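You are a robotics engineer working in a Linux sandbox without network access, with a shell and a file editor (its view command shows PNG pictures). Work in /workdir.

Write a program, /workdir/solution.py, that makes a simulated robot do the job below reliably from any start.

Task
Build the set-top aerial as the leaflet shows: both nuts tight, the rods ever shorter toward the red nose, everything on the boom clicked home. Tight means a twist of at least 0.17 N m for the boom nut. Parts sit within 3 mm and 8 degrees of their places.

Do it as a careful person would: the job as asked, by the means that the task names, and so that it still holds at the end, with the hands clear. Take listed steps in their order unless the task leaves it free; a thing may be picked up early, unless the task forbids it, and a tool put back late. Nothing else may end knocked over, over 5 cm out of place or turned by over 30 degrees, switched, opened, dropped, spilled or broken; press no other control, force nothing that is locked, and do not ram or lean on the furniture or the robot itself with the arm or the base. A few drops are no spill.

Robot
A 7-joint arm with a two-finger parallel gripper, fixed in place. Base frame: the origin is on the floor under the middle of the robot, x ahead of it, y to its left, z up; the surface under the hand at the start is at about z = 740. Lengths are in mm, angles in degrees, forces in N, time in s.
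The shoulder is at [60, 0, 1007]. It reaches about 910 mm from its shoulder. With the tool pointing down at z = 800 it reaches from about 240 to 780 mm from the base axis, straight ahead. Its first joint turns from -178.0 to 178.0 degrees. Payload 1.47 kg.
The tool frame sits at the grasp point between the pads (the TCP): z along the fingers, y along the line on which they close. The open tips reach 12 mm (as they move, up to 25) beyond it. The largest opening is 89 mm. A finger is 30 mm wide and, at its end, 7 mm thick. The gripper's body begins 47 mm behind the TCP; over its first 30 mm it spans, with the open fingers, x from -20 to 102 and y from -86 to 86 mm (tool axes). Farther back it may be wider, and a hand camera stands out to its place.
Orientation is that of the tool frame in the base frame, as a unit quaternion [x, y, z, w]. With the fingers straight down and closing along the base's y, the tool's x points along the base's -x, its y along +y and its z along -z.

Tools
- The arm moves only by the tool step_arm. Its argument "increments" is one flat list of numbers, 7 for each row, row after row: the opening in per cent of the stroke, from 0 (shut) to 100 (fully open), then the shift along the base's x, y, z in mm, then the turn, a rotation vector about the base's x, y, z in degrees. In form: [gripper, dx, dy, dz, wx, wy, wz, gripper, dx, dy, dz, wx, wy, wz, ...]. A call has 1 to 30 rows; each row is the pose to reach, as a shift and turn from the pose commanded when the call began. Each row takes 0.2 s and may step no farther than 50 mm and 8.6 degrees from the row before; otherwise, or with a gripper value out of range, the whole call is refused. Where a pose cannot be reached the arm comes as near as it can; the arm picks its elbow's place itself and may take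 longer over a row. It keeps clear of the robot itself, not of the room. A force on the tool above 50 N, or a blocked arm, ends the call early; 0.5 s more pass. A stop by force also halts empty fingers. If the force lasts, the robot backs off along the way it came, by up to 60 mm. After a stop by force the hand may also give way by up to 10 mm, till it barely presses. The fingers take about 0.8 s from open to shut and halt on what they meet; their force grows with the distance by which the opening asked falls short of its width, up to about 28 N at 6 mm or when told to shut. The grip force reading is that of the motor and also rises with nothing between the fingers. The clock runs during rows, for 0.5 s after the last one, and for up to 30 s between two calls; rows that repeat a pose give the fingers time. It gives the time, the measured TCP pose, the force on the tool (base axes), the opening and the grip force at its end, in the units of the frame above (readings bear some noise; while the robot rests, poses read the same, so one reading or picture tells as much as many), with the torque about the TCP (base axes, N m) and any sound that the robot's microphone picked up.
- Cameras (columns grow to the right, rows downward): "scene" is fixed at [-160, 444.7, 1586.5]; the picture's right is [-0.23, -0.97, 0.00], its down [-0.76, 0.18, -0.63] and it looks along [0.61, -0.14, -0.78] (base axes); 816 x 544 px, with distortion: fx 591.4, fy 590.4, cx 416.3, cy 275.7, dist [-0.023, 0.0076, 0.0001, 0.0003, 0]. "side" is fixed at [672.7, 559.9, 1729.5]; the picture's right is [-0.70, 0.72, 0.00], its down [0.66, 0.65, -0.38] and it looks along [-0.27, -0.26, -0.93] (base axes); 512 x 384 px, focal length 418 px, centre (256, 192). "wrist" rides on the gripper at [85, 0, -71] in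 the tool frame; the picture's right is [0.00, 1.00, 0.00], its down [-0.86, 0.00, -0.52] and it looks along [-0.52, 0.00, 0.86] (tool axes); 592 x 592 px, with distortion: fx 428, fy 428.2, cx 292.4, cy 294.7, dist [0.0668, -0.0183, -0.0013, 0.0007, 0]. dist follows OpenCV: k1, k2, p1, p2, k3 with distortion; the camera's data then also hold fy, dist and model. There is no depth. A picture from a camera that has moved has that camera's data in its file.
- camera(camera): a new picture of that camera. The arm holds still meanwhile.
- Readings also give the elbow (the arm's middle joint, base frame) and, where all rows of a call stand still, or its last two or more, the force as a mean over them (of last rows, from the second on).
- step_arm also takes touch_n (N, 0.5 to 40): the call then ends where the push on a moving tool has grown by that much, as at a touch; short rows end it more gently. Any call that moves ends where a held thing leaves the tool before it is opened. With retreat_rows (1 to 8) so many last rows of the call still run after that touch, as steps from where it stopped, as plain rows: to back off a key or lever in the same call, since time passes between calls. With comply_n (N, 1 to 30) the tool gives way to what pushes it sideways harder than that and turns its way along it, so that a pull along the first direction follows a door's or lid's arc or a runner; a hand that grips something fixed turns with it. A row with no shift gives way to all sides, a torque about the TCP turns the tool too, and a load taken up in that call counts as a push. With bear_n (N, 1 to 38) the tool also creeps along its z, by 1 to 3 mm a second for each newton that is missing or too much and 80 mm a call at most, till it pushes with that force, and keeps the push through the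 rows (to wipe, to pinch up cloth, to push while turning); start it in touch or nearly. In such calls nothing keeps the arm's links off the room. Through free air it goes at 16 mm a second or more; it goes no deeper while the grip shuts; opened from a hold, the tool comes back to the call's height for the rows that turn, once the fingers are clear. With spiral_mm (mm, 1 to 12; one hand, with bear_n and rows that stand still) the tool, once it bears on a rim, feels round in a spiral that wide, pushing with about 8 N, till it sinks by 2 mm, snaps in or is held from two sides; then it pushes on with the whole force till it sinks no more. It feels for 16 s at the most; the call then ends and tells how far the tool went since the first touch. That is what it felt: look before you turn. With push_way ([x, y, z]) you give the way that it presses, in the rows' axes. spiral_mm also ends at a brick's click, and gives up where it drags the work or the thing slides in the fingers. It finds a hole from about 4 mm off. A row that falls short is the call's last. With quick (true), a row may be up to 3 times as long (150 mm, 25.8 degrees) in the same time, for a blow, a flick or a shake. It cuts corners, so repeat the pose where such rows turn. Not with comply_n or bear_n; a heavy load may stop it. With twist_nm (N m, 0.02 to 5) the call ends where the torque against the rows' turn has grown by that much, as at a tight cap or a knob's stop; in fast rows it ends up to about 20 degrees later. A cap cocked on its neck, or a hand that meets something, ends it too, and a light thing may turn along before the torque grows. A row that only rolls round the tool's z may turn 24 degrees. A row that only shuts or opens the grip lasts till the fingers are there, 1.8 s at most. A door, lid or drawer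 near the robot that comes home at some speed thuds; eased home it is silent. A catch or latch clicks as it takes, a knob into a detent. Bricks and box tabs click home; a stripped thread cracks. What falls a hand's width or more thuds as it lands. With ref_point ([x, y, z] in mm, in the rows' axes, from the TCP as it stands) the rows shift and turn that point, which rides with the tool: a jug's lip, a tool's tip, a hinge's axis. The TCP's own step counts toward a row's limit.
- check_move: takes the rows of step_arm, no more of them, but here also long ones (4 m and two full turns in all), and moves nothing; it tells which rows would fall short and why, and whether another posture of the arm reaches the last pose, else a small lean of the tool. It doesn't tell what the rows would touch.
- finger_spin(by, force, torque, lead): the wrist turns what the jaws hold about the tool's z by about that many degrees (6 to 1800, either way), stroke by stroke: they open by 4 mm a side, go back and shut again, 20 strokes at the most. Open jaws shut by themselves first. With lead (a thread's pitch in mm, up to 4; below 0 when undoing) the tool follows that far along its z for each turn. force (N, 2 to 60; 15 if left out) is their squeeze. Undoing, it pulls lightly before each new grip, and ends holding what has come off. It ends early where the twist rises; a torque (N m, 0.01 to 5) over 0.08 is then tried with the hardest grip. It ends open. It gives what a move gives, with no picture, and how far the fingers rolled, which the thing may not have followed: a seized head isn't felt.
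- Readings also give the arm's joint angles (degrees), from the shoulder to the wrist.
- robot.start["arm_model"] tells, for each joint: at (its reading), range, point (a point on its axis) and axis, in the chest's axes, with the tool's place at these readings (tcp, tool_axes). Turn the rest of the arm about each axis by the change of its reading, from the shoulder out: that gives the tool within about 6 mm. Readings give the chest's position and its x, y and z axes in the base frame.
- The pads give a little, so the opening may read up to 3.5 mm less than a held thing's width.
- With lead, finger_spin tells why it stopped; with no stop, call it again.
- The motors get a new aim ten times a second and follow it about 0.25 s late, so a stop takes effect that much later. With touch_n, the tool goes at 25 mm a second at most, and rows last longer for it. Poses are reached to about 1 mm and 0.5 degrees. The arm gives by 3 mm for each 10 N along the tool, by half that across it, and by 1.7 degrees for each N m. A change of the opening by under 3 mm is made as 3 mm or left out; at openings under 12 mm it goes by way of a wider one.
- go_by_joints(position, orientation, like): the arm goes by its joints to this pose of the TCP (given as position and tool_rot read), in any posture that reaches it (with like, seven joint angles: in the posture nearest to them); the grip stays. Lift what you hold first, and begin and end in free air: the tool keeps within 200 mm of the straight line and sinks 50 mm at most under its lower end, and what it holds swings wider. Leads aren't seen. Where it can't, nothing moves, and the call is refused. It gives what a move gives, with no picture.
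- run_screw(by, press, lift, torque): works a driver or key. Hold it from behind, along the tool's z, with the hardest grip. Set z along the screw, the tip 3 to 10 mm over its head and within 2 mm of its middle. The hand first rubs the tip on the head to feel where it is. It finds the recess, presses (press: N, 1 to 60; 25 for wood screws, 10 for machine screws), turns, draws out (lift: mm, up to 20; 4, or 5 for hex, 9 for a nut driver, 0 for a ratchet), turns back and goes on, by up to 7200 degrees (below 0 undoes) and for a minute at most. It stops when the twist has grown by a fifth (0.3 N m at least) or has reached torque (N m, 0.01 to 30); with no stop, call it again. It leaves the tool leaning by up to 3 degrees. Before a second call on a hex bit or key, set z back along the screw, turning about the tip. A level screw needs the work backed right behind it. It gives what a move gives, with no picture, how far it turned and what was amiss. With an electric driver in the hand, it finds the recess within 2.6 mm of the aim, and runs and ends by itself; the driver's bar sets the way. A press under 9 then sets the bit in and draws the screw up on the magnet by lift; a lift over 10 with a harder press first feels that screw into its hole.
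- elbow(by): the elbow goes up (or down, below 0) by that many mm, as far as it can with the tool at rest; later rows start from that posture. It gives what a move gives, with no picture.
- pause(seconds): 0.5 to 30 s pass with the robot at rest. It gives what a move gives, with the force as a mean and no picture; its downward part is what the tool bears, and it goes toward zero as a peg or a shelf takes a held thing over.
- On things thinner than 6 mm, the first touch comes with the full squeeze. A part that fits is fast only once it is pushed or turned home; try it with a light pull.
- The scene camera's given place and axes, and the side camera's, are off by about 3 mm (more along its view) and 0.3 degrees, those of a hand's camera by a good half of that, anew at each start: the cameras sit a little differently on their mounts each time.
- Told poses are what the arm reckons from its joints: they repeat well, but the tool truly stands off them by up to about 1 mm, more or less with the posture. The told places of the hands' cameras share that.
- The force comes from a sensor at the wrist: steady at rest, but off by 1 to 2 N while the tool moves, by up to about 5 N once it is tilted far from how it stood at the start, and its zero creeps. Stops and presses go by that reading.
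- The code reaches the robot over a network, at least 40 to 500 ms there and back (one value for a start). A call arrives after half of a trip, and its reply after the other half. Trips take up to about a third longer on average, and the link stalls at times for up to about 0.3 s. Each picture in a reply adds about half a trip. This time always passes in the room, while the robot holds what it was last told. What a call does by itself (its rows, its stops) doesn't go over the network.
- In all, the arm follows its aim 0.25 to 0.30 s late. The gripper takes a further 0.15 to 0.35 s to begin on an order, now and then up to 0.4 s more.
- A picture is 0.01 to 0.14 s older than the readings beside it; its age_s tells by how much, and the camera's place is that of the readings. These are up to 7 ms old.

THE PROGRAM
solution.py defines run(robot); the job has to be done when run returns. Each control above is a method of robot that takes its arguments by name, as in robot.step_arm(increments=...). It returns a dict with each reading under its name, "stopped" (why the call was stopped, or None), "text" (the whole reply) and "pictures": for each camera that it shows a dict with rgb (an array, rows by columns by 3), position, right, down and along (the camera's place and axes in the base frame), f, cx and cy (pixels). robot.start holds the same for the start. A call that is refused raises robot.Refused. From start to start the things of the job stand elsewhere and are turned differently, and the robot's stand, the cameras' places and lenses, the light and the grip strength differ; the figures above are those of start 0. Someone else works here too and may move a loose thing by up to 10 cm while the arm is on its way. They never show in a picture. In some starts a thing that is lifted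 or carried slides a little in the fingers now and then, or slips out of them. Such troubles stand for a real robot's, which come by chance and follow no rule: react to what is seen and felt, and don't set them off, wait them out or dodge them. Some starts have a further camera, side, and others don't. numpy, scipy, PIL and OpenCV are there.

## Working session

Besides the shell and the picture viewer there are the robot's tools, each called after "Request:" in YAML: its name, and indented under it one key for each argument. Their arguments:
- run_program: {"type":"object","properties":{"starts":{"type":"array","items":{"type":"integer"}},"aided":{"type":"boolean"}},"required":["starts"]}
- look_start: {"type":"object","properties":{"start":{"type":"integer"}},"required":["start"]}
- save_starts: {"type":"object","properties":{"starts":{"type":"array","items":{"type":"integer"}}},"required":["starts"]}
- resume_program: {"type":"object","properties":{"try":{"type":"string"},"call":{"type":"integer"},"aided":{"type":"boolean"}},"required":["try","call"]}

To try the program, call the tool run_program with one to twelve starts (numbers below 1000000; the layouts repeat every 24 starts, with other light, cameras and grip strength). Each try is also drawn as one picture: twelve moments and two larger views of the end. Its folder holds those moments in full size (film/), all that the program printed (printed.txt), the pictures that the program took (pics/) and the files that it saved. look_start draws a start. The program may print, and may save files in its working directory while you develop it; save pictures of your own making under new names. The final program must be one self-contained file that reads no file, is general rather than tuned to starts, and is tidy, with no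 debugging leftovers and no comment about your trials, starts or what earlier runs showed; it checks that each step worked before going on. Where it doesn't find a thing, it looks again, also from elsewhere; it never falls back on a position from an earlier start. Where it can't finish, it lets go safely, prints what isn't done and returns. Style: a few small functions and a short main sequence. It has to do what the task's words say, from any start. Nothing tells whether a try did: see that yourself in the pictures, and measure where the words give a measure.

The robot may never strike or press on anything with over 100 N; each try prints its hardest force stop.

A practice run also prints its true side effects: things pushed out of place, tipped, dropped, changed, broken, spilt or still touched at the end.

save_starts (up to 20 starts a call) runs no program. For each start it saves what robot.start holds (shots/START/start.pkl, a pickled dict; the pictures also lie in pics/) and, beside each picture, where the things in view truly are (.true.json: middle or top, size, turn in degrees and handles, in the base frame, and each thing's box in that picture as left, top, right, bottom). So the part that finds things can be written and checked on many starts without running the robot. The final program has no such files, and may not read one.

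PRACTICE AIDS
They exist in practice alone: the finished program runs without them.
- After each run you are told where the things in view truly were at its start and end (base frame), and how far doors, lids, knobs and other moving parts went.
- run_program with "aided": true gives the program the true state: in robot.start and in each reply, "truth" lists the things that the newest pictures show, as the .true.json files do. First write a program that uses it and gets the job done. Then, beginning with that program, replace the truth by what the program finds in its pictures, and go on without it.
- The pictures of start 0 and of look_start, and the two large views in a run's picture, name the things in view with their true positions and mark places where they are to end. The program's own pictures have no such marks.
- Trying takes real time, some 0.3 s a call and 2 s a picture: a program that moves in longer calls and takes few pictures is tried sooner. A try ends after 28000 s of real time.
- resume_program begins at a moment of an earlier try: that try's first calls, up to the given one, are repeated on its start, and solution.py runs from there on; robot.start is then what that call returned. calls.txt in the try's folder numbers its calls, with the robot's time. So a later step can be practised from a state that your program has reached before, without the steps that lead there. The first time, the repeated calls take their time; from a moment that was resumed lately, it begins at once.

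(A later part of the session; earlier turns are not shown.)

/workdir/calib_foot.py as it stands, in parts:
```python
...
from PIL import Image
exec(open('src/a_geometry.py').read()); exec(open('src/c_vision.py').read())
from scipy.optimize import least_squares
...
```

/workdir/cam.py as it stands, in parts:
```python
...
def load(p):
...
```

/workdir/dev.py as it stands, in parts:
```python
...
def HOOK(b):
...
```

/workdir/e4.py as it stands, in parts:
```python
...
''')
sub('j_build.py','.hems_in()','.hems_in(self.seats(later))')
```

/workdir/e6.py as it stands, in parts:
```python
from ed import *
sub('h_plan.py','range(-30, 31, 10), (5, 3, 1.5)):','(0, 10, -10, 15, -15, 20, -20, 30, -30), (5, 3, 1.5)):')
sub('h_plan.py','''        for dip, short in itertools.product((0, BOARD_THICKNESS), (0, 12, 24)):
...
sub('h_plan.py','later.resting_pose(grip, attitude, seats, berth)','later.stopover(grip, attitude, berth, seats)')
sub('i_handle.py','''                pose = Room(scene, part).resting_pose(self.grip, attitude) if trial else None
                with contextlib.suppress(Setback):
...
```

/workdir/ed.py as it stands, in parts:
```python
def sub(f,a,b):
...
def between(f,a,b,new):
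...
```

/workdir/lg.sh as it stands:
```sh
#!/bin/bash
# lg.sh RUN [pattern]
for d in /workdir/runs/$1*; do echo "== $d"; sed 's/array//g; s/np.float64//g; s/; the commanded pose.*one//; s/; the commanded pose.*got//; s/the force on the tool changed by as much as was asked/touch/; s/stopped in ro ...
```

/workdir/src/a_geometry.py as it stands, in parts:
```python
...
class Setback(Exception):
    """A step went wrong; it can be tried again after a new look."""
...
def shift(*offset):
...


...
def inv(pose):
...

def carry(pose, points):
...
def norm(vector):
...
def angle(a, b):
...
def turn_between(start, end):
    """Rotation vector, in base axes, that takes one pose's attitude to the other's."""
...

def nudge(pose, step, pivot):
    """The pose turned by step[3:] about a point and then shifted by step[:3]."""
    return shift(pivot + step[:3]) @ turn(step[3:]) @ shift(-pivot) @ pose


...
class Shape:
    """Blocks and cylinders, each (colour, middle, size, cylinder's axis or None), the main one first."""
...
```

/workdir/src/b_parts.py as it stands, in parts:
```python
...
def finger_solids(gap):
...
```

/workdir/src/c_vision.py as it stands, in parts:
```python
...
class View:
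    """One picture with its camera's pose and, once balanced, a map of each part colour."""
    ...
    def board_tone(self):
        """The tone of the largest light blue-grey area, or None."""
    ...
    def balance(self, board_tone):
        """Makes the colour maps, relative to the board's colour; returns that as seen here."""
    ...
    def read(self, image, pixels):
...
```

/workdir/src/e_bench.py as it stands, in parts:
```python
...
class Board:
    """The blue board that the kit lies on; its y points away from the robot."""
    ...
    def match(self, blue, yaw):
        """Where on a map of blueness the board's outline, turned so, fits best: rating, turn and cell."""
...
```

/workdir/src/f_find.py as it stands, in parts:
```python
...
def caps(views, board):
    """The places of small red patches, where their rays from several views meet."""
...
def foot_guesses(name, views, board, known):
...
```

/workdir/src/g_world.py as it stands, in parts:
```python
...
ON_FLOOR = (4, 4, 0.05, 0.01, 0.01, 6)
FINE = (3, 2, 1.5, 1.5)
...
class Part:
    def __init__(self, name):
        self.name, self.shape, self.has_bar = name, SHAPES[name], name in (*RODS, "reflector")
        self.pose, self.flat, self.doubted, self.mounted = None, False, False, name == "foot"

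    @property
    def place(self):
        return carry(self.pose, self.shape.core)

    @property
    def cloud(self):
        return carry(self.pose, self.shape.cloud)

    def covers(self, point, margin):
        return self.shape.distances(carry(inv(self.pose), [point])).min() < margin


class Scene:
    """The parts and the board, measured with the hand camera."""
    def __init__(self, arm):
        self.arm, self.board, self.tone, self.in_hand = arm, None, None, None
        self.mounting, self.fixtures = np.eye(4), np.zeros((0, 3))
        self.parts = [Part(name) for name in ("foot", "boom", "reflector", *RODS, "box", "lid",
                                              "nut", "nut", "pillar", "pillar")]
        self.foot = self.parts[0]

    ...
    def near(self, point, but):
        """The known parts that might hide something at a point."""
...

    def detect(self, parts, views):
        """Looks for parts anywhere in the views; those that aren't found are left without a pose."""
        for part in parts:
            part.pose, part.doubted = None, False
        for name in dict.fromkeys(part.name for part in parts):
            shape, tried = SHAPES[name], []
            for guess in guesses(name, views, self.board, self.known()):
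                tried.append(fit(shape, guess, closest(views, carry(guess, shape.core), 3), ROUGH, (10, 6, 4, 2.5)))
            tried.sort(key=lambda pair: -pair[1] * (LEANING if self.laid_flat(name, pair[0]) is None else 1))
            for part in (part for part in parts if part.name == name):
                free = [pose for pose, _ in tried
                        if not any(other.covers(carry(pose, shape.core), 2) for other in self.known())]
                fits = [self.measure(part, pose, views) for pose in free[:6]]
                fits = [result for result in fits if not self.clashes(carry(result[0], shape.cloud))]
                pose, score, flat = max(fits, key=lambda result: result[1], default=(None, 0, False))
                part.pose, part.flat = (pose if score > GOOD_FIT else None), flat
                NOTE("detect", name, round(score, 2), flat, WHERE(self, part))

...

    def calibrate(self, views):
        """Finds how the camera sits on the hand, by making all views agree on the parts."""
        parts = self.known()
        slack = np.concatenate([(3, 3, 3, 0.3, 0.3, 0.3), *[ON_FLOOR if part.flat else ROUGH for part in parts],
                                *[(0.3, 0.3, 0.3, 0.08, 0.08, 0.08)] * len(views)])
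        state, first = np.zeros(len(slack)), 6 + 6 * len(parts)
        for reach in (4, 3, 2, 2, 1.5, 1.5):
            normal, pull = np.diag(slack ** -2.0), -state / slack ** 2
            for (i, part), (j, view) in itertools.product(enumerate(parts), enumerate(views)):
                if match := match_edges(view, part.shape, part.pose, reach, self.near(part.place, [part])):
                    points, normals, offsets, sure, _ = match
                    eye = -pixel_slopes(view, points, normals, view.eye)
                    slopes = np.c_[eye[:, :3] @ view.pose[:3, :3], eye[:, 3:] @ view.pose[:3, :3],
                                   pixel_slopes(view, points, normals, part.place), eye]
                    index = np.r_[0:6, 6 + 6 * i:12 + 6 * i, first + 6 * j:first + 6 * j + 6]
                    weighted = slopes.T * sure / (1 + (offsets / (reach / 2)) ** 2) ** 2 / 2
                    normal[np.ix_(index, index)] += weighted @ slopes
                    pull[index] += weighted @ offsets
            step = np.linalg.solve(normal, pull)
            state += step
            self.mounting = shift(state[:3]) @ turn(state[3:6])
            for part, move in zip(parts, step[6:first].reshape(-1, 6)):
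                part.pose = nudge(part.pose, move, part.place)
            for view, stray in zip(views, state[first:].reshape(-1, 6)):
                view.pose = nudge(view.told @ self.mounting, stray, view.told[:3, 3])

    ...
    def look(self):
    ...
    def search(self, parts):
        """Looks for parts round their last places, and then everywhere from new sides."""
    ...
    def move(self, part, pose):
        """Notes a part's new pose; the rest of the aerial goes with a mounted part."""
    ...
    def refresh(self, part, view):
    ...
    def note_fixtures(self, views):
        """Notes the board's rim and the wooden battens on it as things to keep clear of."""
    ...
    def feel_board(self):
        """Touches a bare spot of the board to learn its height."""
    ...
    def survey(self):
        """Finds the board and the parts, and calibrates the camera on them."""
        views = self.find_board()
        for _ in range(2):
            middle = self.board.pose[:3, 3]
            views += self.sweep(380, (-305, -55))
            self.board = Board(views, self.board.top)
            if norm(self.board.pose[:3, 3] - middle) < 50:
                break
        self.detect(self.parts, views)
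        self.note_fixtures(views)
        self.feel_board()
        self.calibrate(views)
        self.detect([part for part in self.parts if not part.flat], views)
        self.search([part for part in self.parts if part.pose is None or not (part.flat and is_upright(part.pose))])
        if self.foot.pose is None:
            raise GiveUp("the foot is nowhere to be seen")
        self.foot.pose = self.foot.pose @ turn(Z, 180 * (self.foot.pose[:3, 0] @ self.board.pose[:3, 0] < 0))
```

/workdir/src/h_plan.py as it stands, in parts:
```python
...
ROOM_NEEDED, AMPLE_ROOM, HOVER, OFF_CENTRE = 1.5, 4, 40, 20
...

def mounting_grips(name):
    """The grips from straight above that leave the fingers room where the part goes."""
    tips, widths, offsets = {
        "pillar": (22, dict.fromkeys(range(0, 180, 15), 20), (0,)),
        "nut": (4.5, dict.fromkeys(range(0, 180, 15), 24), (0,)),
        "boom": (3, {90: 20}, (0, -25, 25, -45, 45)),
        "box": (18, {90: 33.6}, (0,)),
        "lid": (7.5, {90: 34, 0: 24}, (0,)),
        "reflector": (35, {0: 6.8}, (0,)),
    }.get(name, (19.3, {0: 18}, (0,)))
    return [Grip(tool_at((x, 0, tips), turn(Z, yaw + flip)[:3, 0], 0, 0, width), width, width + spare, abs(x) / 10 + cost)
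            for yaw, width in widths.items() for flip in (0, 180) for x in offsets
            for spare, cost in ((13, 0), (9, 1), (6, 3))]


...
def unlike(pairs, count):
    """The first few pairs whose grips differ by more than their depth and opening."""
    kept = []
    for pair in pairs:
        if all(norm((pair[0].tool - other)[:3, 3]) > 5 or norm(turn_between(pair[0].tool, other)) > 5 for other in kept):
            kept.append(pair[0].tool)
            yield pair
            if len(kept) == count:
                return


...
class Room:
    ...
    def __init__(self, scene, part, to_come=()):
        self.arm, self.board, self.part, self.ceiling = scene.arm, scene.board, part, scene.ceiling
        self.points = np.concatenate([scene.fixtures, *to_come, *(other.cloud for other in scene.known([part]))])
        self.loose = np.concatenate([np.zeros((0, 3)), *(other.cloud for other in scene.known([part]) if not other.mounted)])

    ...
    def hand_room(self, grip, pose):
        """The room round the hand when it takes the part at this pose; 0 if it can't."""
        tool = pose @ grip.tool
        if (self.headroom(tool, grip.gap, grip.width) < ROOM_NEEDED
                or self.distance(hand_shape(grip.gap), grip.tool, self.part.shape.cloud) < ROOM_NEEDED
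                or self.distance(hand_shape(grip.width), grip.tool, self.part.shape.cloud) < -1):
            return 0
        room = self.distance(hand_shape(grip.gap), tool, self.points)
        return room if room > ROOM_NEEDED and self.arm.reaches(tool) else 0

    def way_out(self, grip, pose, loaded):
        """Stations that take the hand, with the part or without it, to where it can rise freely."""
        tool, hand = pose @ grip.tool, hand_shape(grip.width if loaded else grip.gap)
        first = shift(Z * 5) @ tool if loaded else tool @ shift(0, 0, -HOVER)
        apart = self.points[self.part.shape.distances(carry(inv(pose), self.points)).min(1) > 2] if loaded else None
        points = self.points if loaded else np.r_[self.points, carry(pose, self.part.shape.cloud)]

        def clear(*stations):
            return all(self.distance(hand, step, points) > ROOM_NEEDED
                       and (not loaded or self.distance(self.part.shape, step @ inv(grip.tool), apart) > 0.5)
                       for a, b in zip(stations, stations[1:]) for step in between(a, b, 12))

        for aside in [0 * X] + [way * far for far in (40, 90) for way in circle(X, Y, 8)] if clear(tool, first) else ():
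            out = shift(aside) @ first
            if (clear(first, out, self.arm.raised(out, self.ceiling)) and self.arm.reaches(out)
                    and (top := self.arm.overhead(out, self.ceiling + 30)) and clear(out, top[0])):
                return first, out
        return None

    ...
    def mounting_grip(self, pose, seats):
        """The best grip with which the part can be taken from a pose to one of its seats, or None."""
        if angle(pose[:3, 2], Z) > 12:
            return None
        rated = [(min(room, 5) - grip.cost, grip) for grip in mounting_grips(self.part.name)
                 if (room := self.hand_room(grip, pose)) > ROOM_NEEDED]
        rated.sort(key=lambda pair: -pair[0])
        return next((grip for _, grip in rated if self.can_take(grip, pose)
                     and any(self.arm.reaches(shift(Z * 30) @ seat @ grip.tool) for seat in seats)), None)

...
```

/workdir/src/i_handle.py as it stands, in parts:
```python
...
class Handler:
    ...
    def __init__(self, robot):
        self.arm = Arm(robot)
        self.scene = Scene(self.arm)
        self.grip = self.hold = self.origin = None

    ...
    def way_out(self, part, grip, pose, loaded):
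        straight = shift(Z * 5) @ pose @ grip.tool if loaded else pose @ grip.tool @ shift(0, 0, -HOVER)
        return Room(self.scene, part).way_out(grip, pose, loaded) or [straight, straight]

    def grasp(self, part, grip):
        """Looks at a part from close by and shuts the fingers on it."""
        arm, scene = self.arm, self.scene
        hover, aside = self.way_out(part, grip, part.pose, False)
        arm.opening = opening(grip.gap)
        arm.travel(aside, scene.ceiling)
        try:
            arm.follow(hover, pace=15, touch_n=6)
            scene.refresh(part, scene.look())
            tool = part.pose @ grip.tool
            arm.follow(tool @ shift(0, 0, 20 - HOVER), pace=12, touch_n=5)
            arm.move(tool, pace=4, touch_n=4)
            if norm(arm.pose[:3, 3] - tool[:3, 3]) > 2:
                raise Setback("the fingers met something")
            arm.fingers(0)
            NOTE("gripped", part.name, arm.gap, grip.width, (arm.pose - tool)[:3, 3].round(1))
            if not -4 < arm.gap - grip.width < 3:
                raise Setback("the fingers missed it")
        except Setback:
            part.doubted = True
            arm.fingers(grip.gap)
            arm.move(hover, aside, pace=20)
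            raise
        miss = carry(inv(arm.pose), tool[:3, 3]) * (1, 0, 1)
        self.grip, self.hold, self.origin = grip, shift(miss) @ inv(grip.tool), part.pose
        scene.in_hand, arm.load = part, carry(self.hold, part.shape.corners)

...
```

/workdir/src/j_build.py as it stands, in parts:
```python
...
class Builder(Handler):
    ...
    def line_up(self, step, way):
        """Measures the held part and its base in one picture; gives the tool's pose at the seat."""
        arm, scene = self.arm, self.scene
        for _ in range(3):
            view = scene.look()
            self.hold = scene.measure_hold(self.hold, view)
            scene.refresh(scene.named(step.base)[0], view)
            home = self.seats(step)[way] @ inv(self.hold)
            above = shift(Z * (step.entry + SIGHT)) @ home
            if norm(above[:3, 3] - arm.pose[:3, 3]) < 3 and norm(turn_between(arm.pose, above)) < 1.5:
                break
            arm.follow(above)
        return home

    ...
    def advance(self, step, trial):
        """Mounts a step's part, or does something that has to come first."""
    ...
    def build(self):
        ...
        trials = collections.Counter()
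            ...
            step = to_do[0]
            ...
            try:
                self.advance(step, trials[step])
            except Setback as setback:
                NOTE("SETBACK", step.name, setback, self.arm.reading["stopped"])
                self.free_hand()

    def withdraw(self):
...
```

View /workdir/v/p1.png

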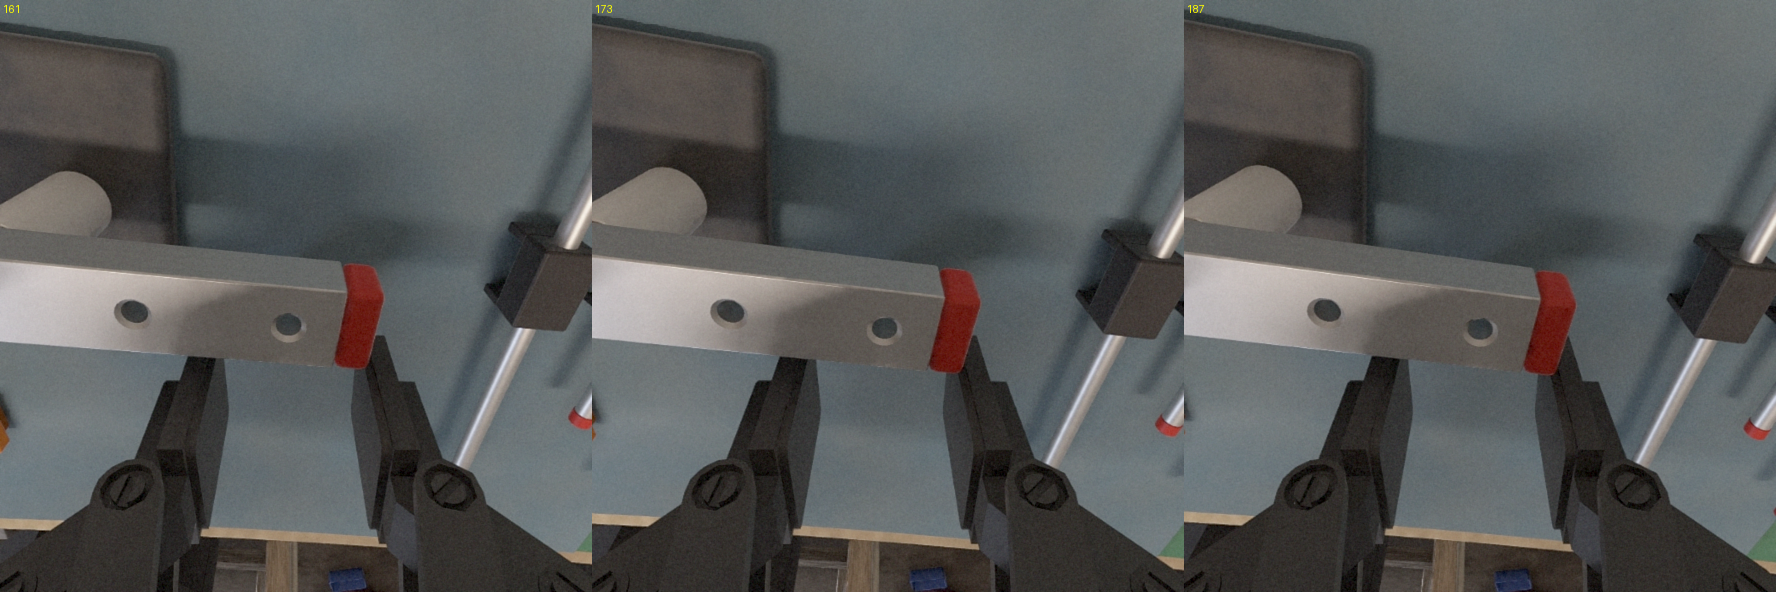

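View /workdir/v/p2.png

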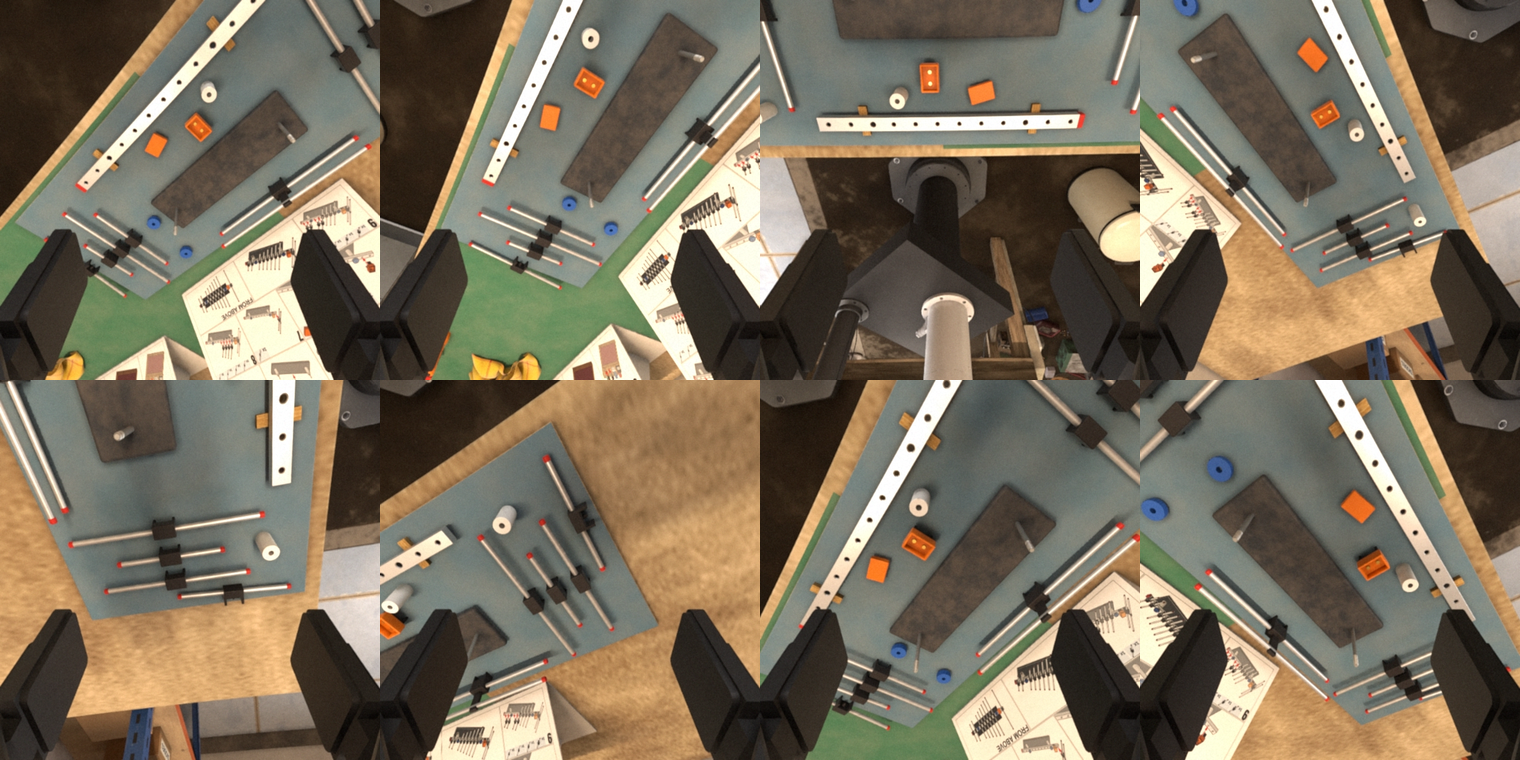

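```bash
cd /workdir; cat off.py; cat tb.py; cat runs/019_start91/pics/011_wrist.json; cat runs/019_start87/pics/003_wrist.json; ./lg.sh 01 "^he " 170 | grep -v == 
```

```text
import glob,json,sys,time,pickle
from cam import load
from PIL import Image
for _f in sorted(glob.glob('/workdir/src/[a-y]_*.py')): exec(compile(open(_f).read(),_f,'exec'))
NOTE=HOOK=lambda *a:None
WHERE=lambda *a:''
NAMES={'aerial boom':'boom','boom pillar':'pillar','boom nut':'nut','twin-rod reflector':'reflector','terminal box':'box','terminal box lid':'lid'}
def nm(t): return NAMES.get(t['name']) or 'rod %d'%t['size'][1]
def truth(k): return [dict(t,nm=nm(t)) for t in json.load(open(f'/workdir/shots/{k%24}/pics/000_scene.true.json'))['things']]
def views_of(run,n=None):
    vs=[View(load(f),Shape(finger_solids(89))) for f in sorted(glob.glob(run+'/pics/*wrist.png'))[:n]]
    tone=vs[0].board_tone()
    for v in vs: v.balance(tone)
    return vs
def draw(v,shape,T,size=300,half=40):
    c=v.pixels(carry(T,shape.middle)); h=half*428/norm(v.eye-T[:3,3]); s=size/2/h
    M=np.array([[s,0,size/2-s*c[0]],[0,s,size/2-s*c[1]]]); im=cv2.warpAffine((255*(v.rgb/255)**.7).astype('uint8'),M,(size,size),flags=cv2.INTER_CUBIC)
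    m=match_edges(v,shape,T,2)
    if m:
        for p,a in zip(v.pixels(m[0]),m[4]): cv2.circle(im,tuple(int(x) for x in (p*s+M[:,2]).round()),1,(0,255,0) if a==a else (255,255,0),-1)
    return im
exec(open('off.py').read())
def builder(run,k,upto):
    st=pickle.load(open(f'shots/{k%24}/start.pkl','rb')); sc=pickle.load(open(glob.glob(f'runs/{run}*/scene.pkl')[0],'rb'))
    b=Builder(type('R0',(),{'start':st})); S=b.scene
    S.board=Board.__new__(Board); S.board.__dict__=sc['board']; S.fixtures=sc['fixtures']; S.mounting=sc['mounting']; S.tone=sc['tone']
    for p,(n,T,f) in zip(S.parts,sc['parts']): p.pose=T; p.flat=f
    for s in STEPS[:upto]:
        p=next(p for p in S.named(s.name) if not p.mounted); p.pose=b.seats(s)[0]; p.mounted=True
    return b
{"position": [396.6, 459.8, 1075.2], "right": [-0.8144, -0.5803, 0.007], "down": [-0.4937, 0.699, 0.5174], "along": [-0.3052, 0.418, -0.8557], "f": 428.0, "cx": 292.4, "cy": 294.7, "fy": 428.2, "dist": [0.0668, -0.0183, -0.0013, 0.0007, 0], "model": "radial", "age_s": 0.019}{"position": [269.0, 418.4, 1161.1], "right": [0.0989, 0.9951, 0.0009], "down": [0.8519, -0.0851, 0.5169], "along": [0.5145, -0.0503, -0.856], "f": 428.0, "cx": 292.4, "cy": 294.7, "fy": 428.2, "dist": [0.0668, -0.0183, -0.0013, 0.0007, 0], "model": "radial", "age_s": 0.035}he [1.24 -1.2 0.85] [-0.1 -0.04 0.09] top 748.3090916605299 [360.62445068 164.40232849] 768
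he [-1.29 1.31 -1.9 ] [0.1 0.12 -0.13] top 747.8090916605299 [358.50311279 161.22033691] 758
he [2.08 -0.07 -0.51] [-0.06 -0.01 -0.09] top 748.2090916605299 [361.68511963 163.34165955] 745
he [0.31 -0.76 0.73] [-0. 0.08 0.01] top 747.8090916605299 [362.74578857 164.40232849] 852
he [0.14 -0.74 -0.27] [-0. -0.05 -0.04] top 748.2090916605299 [359.56378174 163.34165955] 828
he [0.66 0.12 0.75] [0. 0.11 0.03] top 747.8090916605299 [359.56375122 163.34162903] 838
he [0.74 0.39 0.78] [0.01 0.07 0.07] top 747.90909166053 [359.56378174 163.34165955] 827
he [0.88 -0.56 0.74] [-0.03 0.26 -0. ] top 748.00909166053 [360.62445068 185.61552429] 1959
he [-1.15 0.25 1.31] [-0.04 -0.08 0.07] top 749.50909166053 [363.806427 165.46298218] 738
he [-0.21 2.77 -0.6 ] [0.04 0.07 0.03] top 748.40909166053 [359.56378174 169.70562744] 872
he [0.07 -0.46 0.55] [0.02 -0.24 -0.16] top 748.1090916605299 [362.74578857 164.40232849] 843
he [-0.87 1.2 -2.1 ] [0.06 -0.06 0.11] top 748.50909166053 [358.50311279 162.28100586] 719
he [-0.02 0.85 1.74] [0.04 0.03 -0.07] top 747.7090916605299 [360.62445068 162.28100586] 736
he [-0.16 0.03 -1.09] [-0.01 -0.15 -0.03] top 748 [361.63717651 253.5579071 ] 2109
he [1.94 1.09 0.9 ] [-0.04 -0.05 0.18] top 748.50909166053 [360. 163.] 736
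he [1.09 -0.48 0.7 ] [-0.01 0.23 0. ] top 748.1090916605299 [360. 163.] 714
he [-1.26 0.13 1.34] [-0.06 -0.07 0.05] top 749.50909166053 [360. 163.] 726
he [0.71 0.74 1.54] [0.04 -0.11 0.11] top 747.1090916605299 [360. 163.] 723
he [-0.02 -0.35 0.6 ] [0.04 -0.21 -0.16] top 748.1090916605299 [360. 163.] 714
he [1.05 0.77 -1.9 ] [0.06 -0.01 -0.09] top 748.40909166053 [360. 163.] 722
he [-0.23 0.15 -1.14] [-0.02 -0.15 -0.02] top 748.1090916605299 [360. 163.] 734
```

```bash
cd /workdir; cat > t10.py <<'E'
exec(open('off.py').read())
def NOTE(*a): print(*a)
def WHERE(S,p):
    if p.pose is None: return 'NONE'
    q=carry(inv(S.board.pose),p.place); return f"u{q[0]:.0f} v{q[1]:.0f} z{q[2]-S.board.top:.0f} tilt{angle(p.pose[:3,2],Z):.0f}"
def survey_views(run,n=10):
    fs=sorted(glob.glob(run+'/pics/*wrist.png'),key=lambda f:int(f.split('/')[-1].split('_')[0]))[:n]
    vs=[View(load(f),Shape(finger_solids(89))) for f in fs]
    tone=np.median([t for v in vs[:4] if (t:=v.board_tone()) is not None],0)
    for v in vs: v.balance(tone)
    S=Scene(None); S.tone=tone; S.board=Board(vs,748)
    return S,vs
if __name__=='__main__':
    S,vs=survey_views(glob.glob('runs/'+sys.argv[1]+'*')[0])
    print(S.tone)
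    print([c.round(1) for c in caps(vs,S.board)][:22])
    for g in foot_guesses('foot',vs,S.board,()):
        print(g[:3,3])
        p,s=fit(SHAPES['foot'],g,vs,ROUGH,(10,6,4,2.5,2,2)); print(p[:3,3],angle(p[:3,2],Z),s)
    ims=[np.hstack([cv2.resize(v.maps[k],(300,300)) for k in ('iron','black','metal','board','red')]) for v in (vs[1],vs[4],vs[6])]
    Image.fromarray((255*np.vstack(ims)).astype('uint8')).save('v/p.png')
E
OPENBLAS_NUM_THREADS=1 python3 t10.py 019_start91
```

```text
board 2380 135.25
[0.02132797 0.0564816  4.8006673 ]
[array([633.4, 440.8, 767. ]), array([632.6, 440.7, 801. ]), array([717., 335., 761.]), array([750.2, 259.2, 760. ]), array([444.9, 628.8, 800. ]), array([445. , 627.9, 768. ]), array([591.2, 154.1, 760. ]), array([591.9, 209.9, 761. ]), array([667.7, 177.2, 760. ]), array([424.5, 669.2, 761. ]), array([361.7, 660.2, 761. ]), array([355.8, 709.4, 761. ]), array([534.2, 195.7, 762. ]), array([773.4, 336.7, 761. ]), array([264.4, 662.7, 752. ]), array([256.8, 501.8, 761. ]), array([265.6, 563.7, 761. ]), array([216.5, 569.7, 761. ]), array([659.2, 100.1, 749. ]), array([539.8, 190.6, 752. ]), array([830.1, 235.2, 751. ]), array([598. , 205.3, 753. ])]
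[500.24835205 434.39953613 748.        ]
[502.95696795 437.03319691 743.3127687 ] 0.29832391479956544 0.40509868685157563
```

View /workdir/v/p.png

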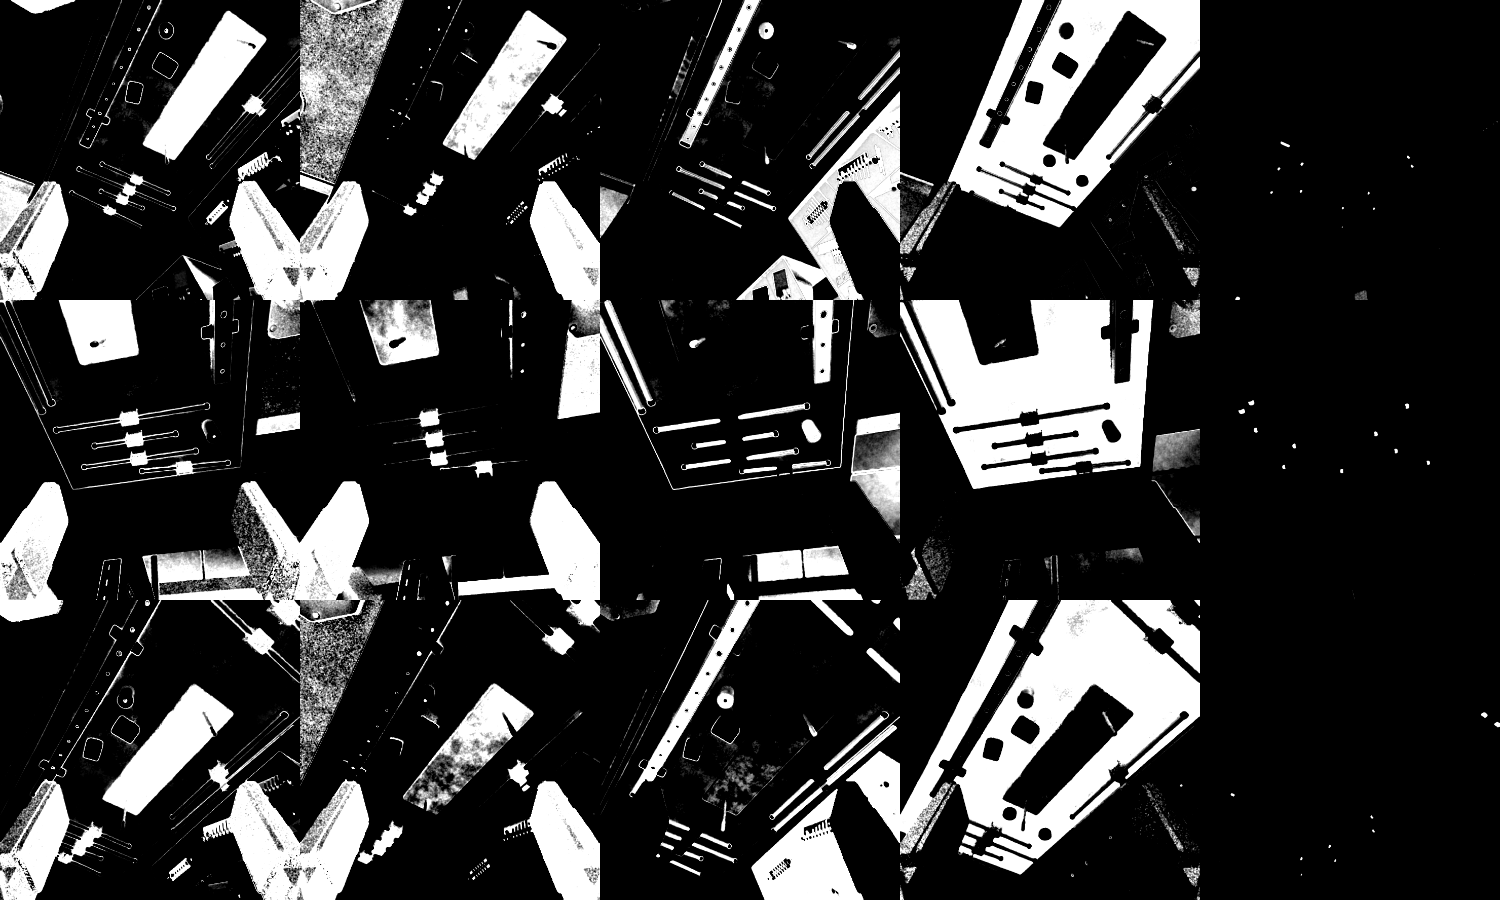

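```bash
cd /workdir; cat ed.py; python3 - <<'E'
from ed import *
g='src/g_world.py'
sub(g,'''        state, first = np.zeros(len(slack)), 6 + 6 * len(parts)
        for reach in (4, 3, 2, 2, 1.5, 1.5):
''','''        state, first = np.zeros(len(slack)), 6 + 6 * len(parts)
        state[:6] = *self.mounting[:3, 3], *turn_between(np.eye(4), self.mounting)
        for view in views:
            view.pose = view.told @ self.mounting
        for reach in reaches:
''')
sub(g,'def calibrate(self, views):','def calibrate(self, views, reaches):')
sub(g,'''    @property
    def ceiling(self):''','''    def calibrate_on_foot(self, views):
        """A first calibration, so that the heights seen can be trusted: the foot rests on the board."""
        foot = self.foot
        for guess in foot_guesses("foot", views, self.board, ()):
            foot.pose, foot.flat = fit(foot.shape, guess, views, ON_FLOOR, (12, 8, 6))[0], True
            self.calibrate(views, (10, 8, 6, 4, *FINE))
            NOTE("he", self.mounting[:3, 3].round(2), turn_between(np.eye(4), self.mounting).round(2))

    @property
    def ceiling(self):''')
sub(g,'''        self.detect(self.parts, views)
        self.note_fixtures(views)
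        self.feel_board()
        self.calibrate(views)
''','''        self.calibrate_on_foot(views)
        self.detect(self.parts, views)
        self.note_fixtures(views)
        self.feel_board()
        self.calibrate(views, (4, 3, 2, *FINE[1:]))
''')
E
cat > t11.py <<'E'
exec(open('t10.py').read().split("if __name__")[0])
for run in sys.argv[1:]:
    S,vs=survey_views(glob.glob('runs/'+run+'*')[0])
    t=time.time(); S.calibrate_on_foot(vs); print(time.time()-t)
    out=[]; N=NOTE; NOTE=lambda *a: out.append(f"{a[1]} {a[2]} {a[4].split(' z')[-1]}")
    S.detect(S.parts,vs); NOTE=N; print('; '.join(out))
    S.calibrate(vs,(4,3,2,2,1.5,1.5)); print(run,S.mounting[:3,3].round(2),turn_between(np.eye(4),S.mounting).round(2))
E
export OPENBLAS_NUM_THREADS=1; (python3 t11.py 019_start91 019_start73 > v/a.txt &  python3 t11.py 019_start87 019_start74 > v/b.txt; wait); cat v/a.txt v/b.txt
```

```text
def sub(f,a,b):
    f='/workdir/src/'+f; s=open(f).read(); assert s.count(a)==1,(f,s.count(a),a); open(f,'w').write(s.replace(a,b))
def between(f,a,b,new):
    f='/workdir/src/'+f; s=open(f).read(); i=s.index(a); j=s.index(b,i) if b else len(s); open(f,'w').write(s[:i]+new+s[j:])
board 2380 135.25
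board 2633 134.75Traceback (most recent call last):
  File "<stdin>", line 3, in <module>
  File "/workdir/ed.py", line 2, in sub
    f='/workdir/src/'+f; s=open(f).read(); assert s.count(a)==1,(f,s.count(a),a); open(f,'w').write(s.replace(a,b))
                           ~~~~^^^
FileNotFoundError: [Errno 2] No such file or directory: '/workdir/src/src/g_world.py'
Traceback (most recent call last):
  File "/workdir/t11.py", line 4, in <module>
    t=time.time(); S.calibrate_on_foot(vs); print(time.time()-t)
                   ^^^^^^^^^^^^^^^^^^^
AttributeError: 'Scene' object has no attribute 'calibrate_on_foot'
Traceback (most recent call last):
  File "/workdir/t11.py", line 4, in <module>
    t=time.time(); S.calibrate_on_foot(vs); print(time.time()-t)
                   ^^^^^^^^^^^^^^^^^^^
AttributeError: 'Scene' object has no attribute 'calibrate_on_foot'
```

```bash
cd /workdir; python3 - <<'E'
from ed import *
g='g_world.py'
sub(g,'''        state, first = np.zeros(len(slack)), 6 + 6 * len(parts)
        for reach in (4, 3, 2, 2, 1.5, 1.5):
''','''        state, first = np.zeros(len(slack)), 6 + 6 * len(parts)
        state[:6] = *self.mounting[:3, 3], *turn_between(np.eye(4), self.mounting)
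        for view in views:
            view.pose = view.told @ self.mounting
        for reach in reaches:
''')
sub(g,'def calibrate(self, views):','def calibrate(self, views, reaches):')
sub(g,'''    @property
    def ceiling(self):''','''    def calibrate_on_foot(self, views):
        """A first calibration, so that the heights seen can be trusted: the foot rests on the board."""
        foot = self.foot
        for guess in foot_guesses("foot", views, self.board, ()):
            foot.pose, foot.flat = fit(foot.shape, guess, views, ON_FLOOR, (12, 8, 6))[0], True
            self.calibrate(views, (10, 8, 6, 4, *FINE))
            NOTE("he", self.mounting[:3, 3].round(2), turn_between(np.eye(4), self.mounting).round(2))

    @property
    def ceiling(self):''')
sub(g,'''        self.detect(self.parts, views)
        self.note_fixtures(views)
        self.feel_board()
        self.calibrate(views)
''','''        self.calibrate_on_foot(views)
        self.detect(self.parts, views)
        self.note_fixtures(views)
        self.feel_board()
        self.calibrate(views, (4, 3, 2, *FINE[1:]))
''')
E
export OPENBLAS_NUM_THREADS=1; (python3 t11.py 019_start91 019_start73 > v/a.txt &  python3 t11.py 019_start87 019_start74 > v/b.txt; wait); cat v/a.txt v/b.txt;  ./lg.sh 019 "^he " 170 
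```

```text
board 2380 135.25
he [ 0.03  3.24 -3.04] [-0.12 -0.1  -0.07]
0.26442432403564453
foot 0.62 7 tilt0; boom 0.79 15 tilt0; reflector 0.65 20 tilt0; rod 260 0.56 18 tilt0; rod 240 0.58 18 tilt0; rod 220 0.54 9 tilt90; rod 200 0.51 18 tilt0; rod 180 0.6 18 tilt0; rod 160 0.51 9 tilt90; rod 140 0.51 18 tilt0; rod 120 0.6 18 tilt0; box 0.68 25 tilt0; lid 0.82 10 tilt0; nut 0.83 8 tilt0; nut 0.79 8 tilt0; pillar 0.81 20 tilt0; pillar 0.71 20 tilt0
019_start91 [-0.07  1.95 -1.8 ] [-0.23 -0.08 -0.06]
board 2535 134.75
he [1.76 1.96 0.22] [ 0.05 -0.04  0.19]
0.2718954086303711
foot 0.68 7 tilt0; boom 0.83 15 tilt0; reflector 0.69 20 tilt0; rod 260 0.59 18 tilt0; rod 240 0.6 18 tilt0; rod 220 0.56 18 tilt0; rod 200 0.62 18 tilt0; rod 180 0.64 18 tilt0; rod 160 0.55 9 tilt90; rod 140 0.6 18 tilt0; rod 120 0.59 18 tilt0; box 0.5 8 tilt100; lid 0.88 10 tilt0; nut 0.79 8 tilt0; nut 0.76 8 tilt0; pillar 0.8 20 tilt0; pillar 0.79 20 tilt0
019_start73 [2.01 0.72 1.4 ] [-0.06 -0.05  0.18]
board 2633 134.75
he [ 0.9   1.29 -2.43] [ 0.1  -0.01 -0.08]
0.2896723747253418
foot 0.62 7 tilt0; boom 0.68 15 tilt0; reflector 0.65 20 tilt0; rod 260 0.58 18 tilt0; rod 240 0.64 18 tilt0; rod 220 0.59 18 tilt0; rod 200 0.49 1 tilt90; rod 180 0.6 18 tilt0; rod 160 0.51 9 tilt90; rod 140 0.53 9 tilt90; rod 120 0.61 18 tilt0; box 0.68 25 tilt0; lid 0.86 10 tilt0; nut 0.89 8 tilt0; nut 0.84 8 tilt0; pillar 0.75 20 tilt0; pillar 0.71 20 tilt0
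019_start87 [ 1.04  0.58 -1.59] [ 0.06 -0.   -0.1 ]
board 2495 134.5
he [ 0.8   0.48 -0.38] [0.07 0.26 0.05]
0.24490070343017578
foot 0.62 7 tilt0; boom 0.68 15 tilt0; reflector 0.7 20 tilt0; rod 260 0.59 18 tilt0; rod 240 0.66 18 tilt0; rod 220 0.58 18 tilt0; rod 200 0.65 18 tilt0; rod 180 0.65 18 tilt0; rod 160 0.69 18 tilt0; rod 140 0.68 18 tilt0; rod 120 0.6 18 tilt0; box 0.68 25 tilt0; lid 0.85 10 tilt0; nut 0.73 8 tilt0; nut 0.71 8 tilt0; pillar 0.85 20 tilt0; pillar 0.78 12 tilt0
019_start74 [ 0.99 -0.72  0.83] [-0.04  0.25  0.  ]
== /workdir/runs/019_start73
he [1.94 1.09 0.9 ] [-0.04 -0.05 0.18] top 748.50909166053 [360. 163.] 736
== /workdir/runs/019_start74
he [1.09 -0.48 0.7 ] [-0.01 0.23 0. ] top 748.1090916605299 [360. 163.] 714
== /workdir/runs/019_start75
he [-1.26 0.13 1.34] [-0.06 -0.07 0.05] top 749.50909166053 [360. 163.] 726
== /workdir/runs/019_start76
he [0.71 0.74 1.54] [0.04 -0.11 0.11] top 747.1090916605299 [360. 163.] 723
== /workdir/runs/019_start80
he [-0.02 -0.35 0.6 ] [0.04 -0.21 -0.16] top 748.1090916605299 [360. 163.] 714
== /workdir/runs/019_start87
he [1.05 0.77 -1.9 ] [0.06 -0.01 -0.09] top 748.40909166053 [360. 163.] 722
== /workdir/runs/019_start89
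he [-0.23 0.15 -1.14] [-0.02 -0.15 -0.02] top 748.1090916605299 [360. 163.] 734
== /workdir/runs/019_start91
```

```bash
cd /workdir; python3 - <<'E'
from ed import *
g='g_world.py'
sub(g,'''        self.mounting, self.fixtures = np.eye(4), np.zeros((0, 3))
''','''        self.mounting, self.fixtures, self.failed_grasps = np.eye(4), np.zeros((0, 3)), []
''')
sub(g,'''    def detect(self, parts, views):''','''    def hidden(self, part, pose, tool):
        """Whether other parts hide most of a part at this pose from the camera of a tool."""
        points, eye = carry(pose, part.shape.cloud[::3]), (tool @ CAMERA)[:3, 3]
        points = points[np.linalg.norm(points - tool[:3, 3], axis=1) < 130]
        hides = np.zeros(len(points), bool)
        for other in self.near(carry(pose, part.shape.core), [part]):
            hides |= other.shape.hides(carry(inv(other.pose), points), carry(inv(other.pose), eye), 1)
        return hides.mean() > 0.6

    def detect(self, parts, views):''')
h='h_plan.py'
sub(h,'''        self.arm, self.board, self.part, self.ceiling = scene.arm, scene.board, part, scene.ceiling
''','''        self.scene, self.arm, self.board, self.part, self.ceiling = scene, scene.arm, scene.board, part, scene.ceiling
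''')
sub(h,'''        return room if room > ROOM_NEEDED and self.arm.reaches(tool) else 0
''','''        failures = sum(alike(tool, other, 8, 20) for other in self.scene.failed_grasps)
        return room if room > ROOM_NEEDED and failures < 2 and self.arm.reaches(tool) else 0
''')
sub(h,'''        if all(norm((pair[0].tool - other)[:3, 3]) > 5 or norm(turn_between(pair[0].tool, other)) > 5 for other in kept):
''','''        if not any(alike(pair[0].tool, other, 5, 5) for other in kept):
''')
sub(h,'''        rated = [(min(room, 5) - grip.cost, grip) for grip in mounting_grips(self.part.name)
                 if (room := self.hand_room(grip, pose)) > ROOM_NEEDED]
''','''        rated = [(min(room, 5) - grip.cost - 3 * self.scene.hidden(self.part, pose, hovering(pose @ grip.tool)), grip)
                 for grip in mounting_grips(self.part.name) if (room := self.hand_room(grip, pose)) > ROOM_NEEDED]
''')
sub(h,'''def mounting_grips(name):''','''def hovering(tool):
    return tool @ shift(0, 0, -HOVER)


def mounting_grips(name):''')
sub(h,"if loaded else tool @ shift(0, 0, -HOVER)","if loaded else hovering(tool)")
sub('a_geometry.py','''def nudge(pose, step, pivot):''','''def alike(one, two, distance, degrees):
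    return norm((one - two)[:3, 3]) < distance and norm(turn_between(one, two)) < degrees


def nudge(pose, step, pivot):''')
i='i_handle.py'
sub(i,"if loaded else pose @ grip.tool @ shift(0, 0, -HOVER)","if loaded else hovering(pose @ grip.tool)")
sub(i,'''            scene.refresh(part, scene.look())
''','''            if not scene.hidden(part, part.pose, hover):
                scene.refresh(part, scene.look())
''')
sub(i,'''        arm.opening = opening(grip.gap)
        arm.travel(aside, scene.ceiling)
''','''        arm.opening, self.last_grasp = opening(grip.gap), part.pose @ grip.tool
        arm.travel(aside, scene.ceiling)
''')
sub(i,"self.grip = self.hold = self.origin = None","self.grip = self.hold = self.origin = self.last_grasp = None")
j='j_build.py'
sub(j,'''            try:
                self.advance(step, trials[step])
            except Setback as setback:
                NOTE("SETBACK", step.name, setback, self.arm.reading["stopped"])
''','''            self.last_grasp = None
            try:
                self.advance(step, trials[step])
            except Setback as setback:
                NOTE("SETBACK", step.name, setback, self.arm.reading["stopped"])
                if self.last_grasp is not None:
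                    self.scene.failed_grasps.append(self.last_grasp)
''')
sub(j,"if norm(above[:3, 3] - arm.pose[:3, 3]) < 3 and norm(turn_between(arm.pose, above)) < 1.5:","if alike(above, arm.pose, 3, 1.5):")
d='d_arm.py'
between(d,'    def travel(self','        if abs(self.reading["joint angles"][4]','''    def waypoints(self, above, joints, height):
        """Poses on the way to another, turned as the joints would turn; a load keeps to the straight line."""
        start = np.array(self.reading["joint angles"])
        count = int(np.abs(joints - start).max() / 25) + 1
        for share in np.arange(1, count) / count:
            pose = self.kinematics.forward(start + (joints - start) * share)[0]
            place = self.aim[:3, 3] * (1 - share) + above[:3, 3] * share
            straight = self.raised(shift(place - pose[:3, 3]) @ pose, height)
            yield straight if len(self.load) and self.reaches(straight) else self.raised(pose, height)

    def travel(self, target, height):
        """Goes to a pose by a way that stays above a height and within the joints' ranges."""
        if not (goal := self.overhead(target, height)):
            raise Setback("a pose is out of reach")
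        self.follow((self.overhead(self.aim, height) or [self.raised(self.aim, height)])[0])
        above, end = goal
        if self.move(*self.waypoints(above, end, height), above):
            raise Setback("the hand was stopped on its way")
''')
E
sed -n '/def travel/,/def picture/p' src/d_arm.py; cat tpall.sh; OPENBLAS_NUM_THREADS=1 python3 tp.py 15 | tail -20
```

```text
    def travel(self, target, height):
        """Goes to a pose by a way that stays above a height and within the joints' ranges."""
        if not (goal := self.overhead(target, height)):
            raise Setback("a pose is out of reach")
        self.follow((self.overhead(self.aim, height) or [self.raised(self.aim, height)])[0])
        above, end = goal
        if self.move(*self.waypoints(above, end, height), above):
            raise Setback("the hand was stopped on its way")
        if abs(self.reading["joint angles"][4] - end[4]) > 12:
            with contextlib.suppress(Setback):
                self.call("elbow", by=60)
        self.follow(target)

    def picture(self):
export OPENBLAS_NUM_THREADS=1; timeout 560 python3 tp.py $(seq 0 2 22) $1 > v/tp0.txt 2>&1 & timeout 560 python3 tp.py $(seq 1 2 23) $1 > v/tp1.txt 2>&1; wait; sort -n v/tp0.txt v/tp1.txt | sed 's/  */ /g; s/\[ /[/g; s/ 0>0//g; s/rod //g'
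15 29s rod 180 0>0 L0>0 @[-326 -129] | BOOM | nut 0>0 L15>15 @[190 -57] | rod 240 0>0 L45>45 @[ -2 -93] | rod 200* 90>15 L21>61 @[ 218 -107] | rod 160* 90>15 L20>55 @[ 214 -100] | rod 140* 90>15 L20>55 @[-306 -107]
```

```bash
cd /workdir; cat > build.py <<'E'
import glob,re,ast,sys
parts=[]
for f in sorted(glob.glob('/workdir/src/[a-y]_*.py')):
    parts.append('\n'.join(l for l in open(f).read().split('\n') if not re.match(r'\s*(NOTE|HOOK)\(',l)).strip('\n'))
text='\n\n\n'.join(parts)+'\n'
tree=ast.parse(text)
assert not re.search('NOTE|HOOK|WHERE',text)
open(sys.argv[1] if len(sys.argv)>1 else '/workdir/solution.py','w').write(text)
# unused things
words=re.findall(r'[A-Za-z_]\w*',text)
import collections; c=collections.Counter(words)
for n in ast.walk(tree):
    if isinstance(n,(ast.FunctionDef,ast.ClassDef)) and c[n.name]<2 and not n.name.startswith('__') and n.name!='run': print('unused',n.name)
    if isinstance(n,ast.FunctionDef):
        st={x.id for x in ast.walk(n) if isinstance(x,ast.Name) and isinstance(x.ctx,ast.Store)}
        ld={x.id for x in ast.walk(n) if isinstance(x,ast.Name) and isinstance(x.ctx,ast.Load)}
        for v in st-ld-{'_'}: print('unused local',n.name,v)
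        if n.end_lineno-n.lineno>32: print('long',n.name,n.end_lineno-n.lineno)
    if isinstance(n,ast.Name) and isinstance(n.ctx,ast.Store) and n.id.isupper() and c[n.id]<2: print('unused const',n.id)
print(len(text.split('\n')),'lines;',sum(len(l)>120 for l in text.split('\n')),'over 120')
E
python3 build.py v/sol_test.py; cat solution.py
```

```text
long match_edges 41
1777 lines; 7 over 120
exec(open('/workdir/dev.py').read())
```

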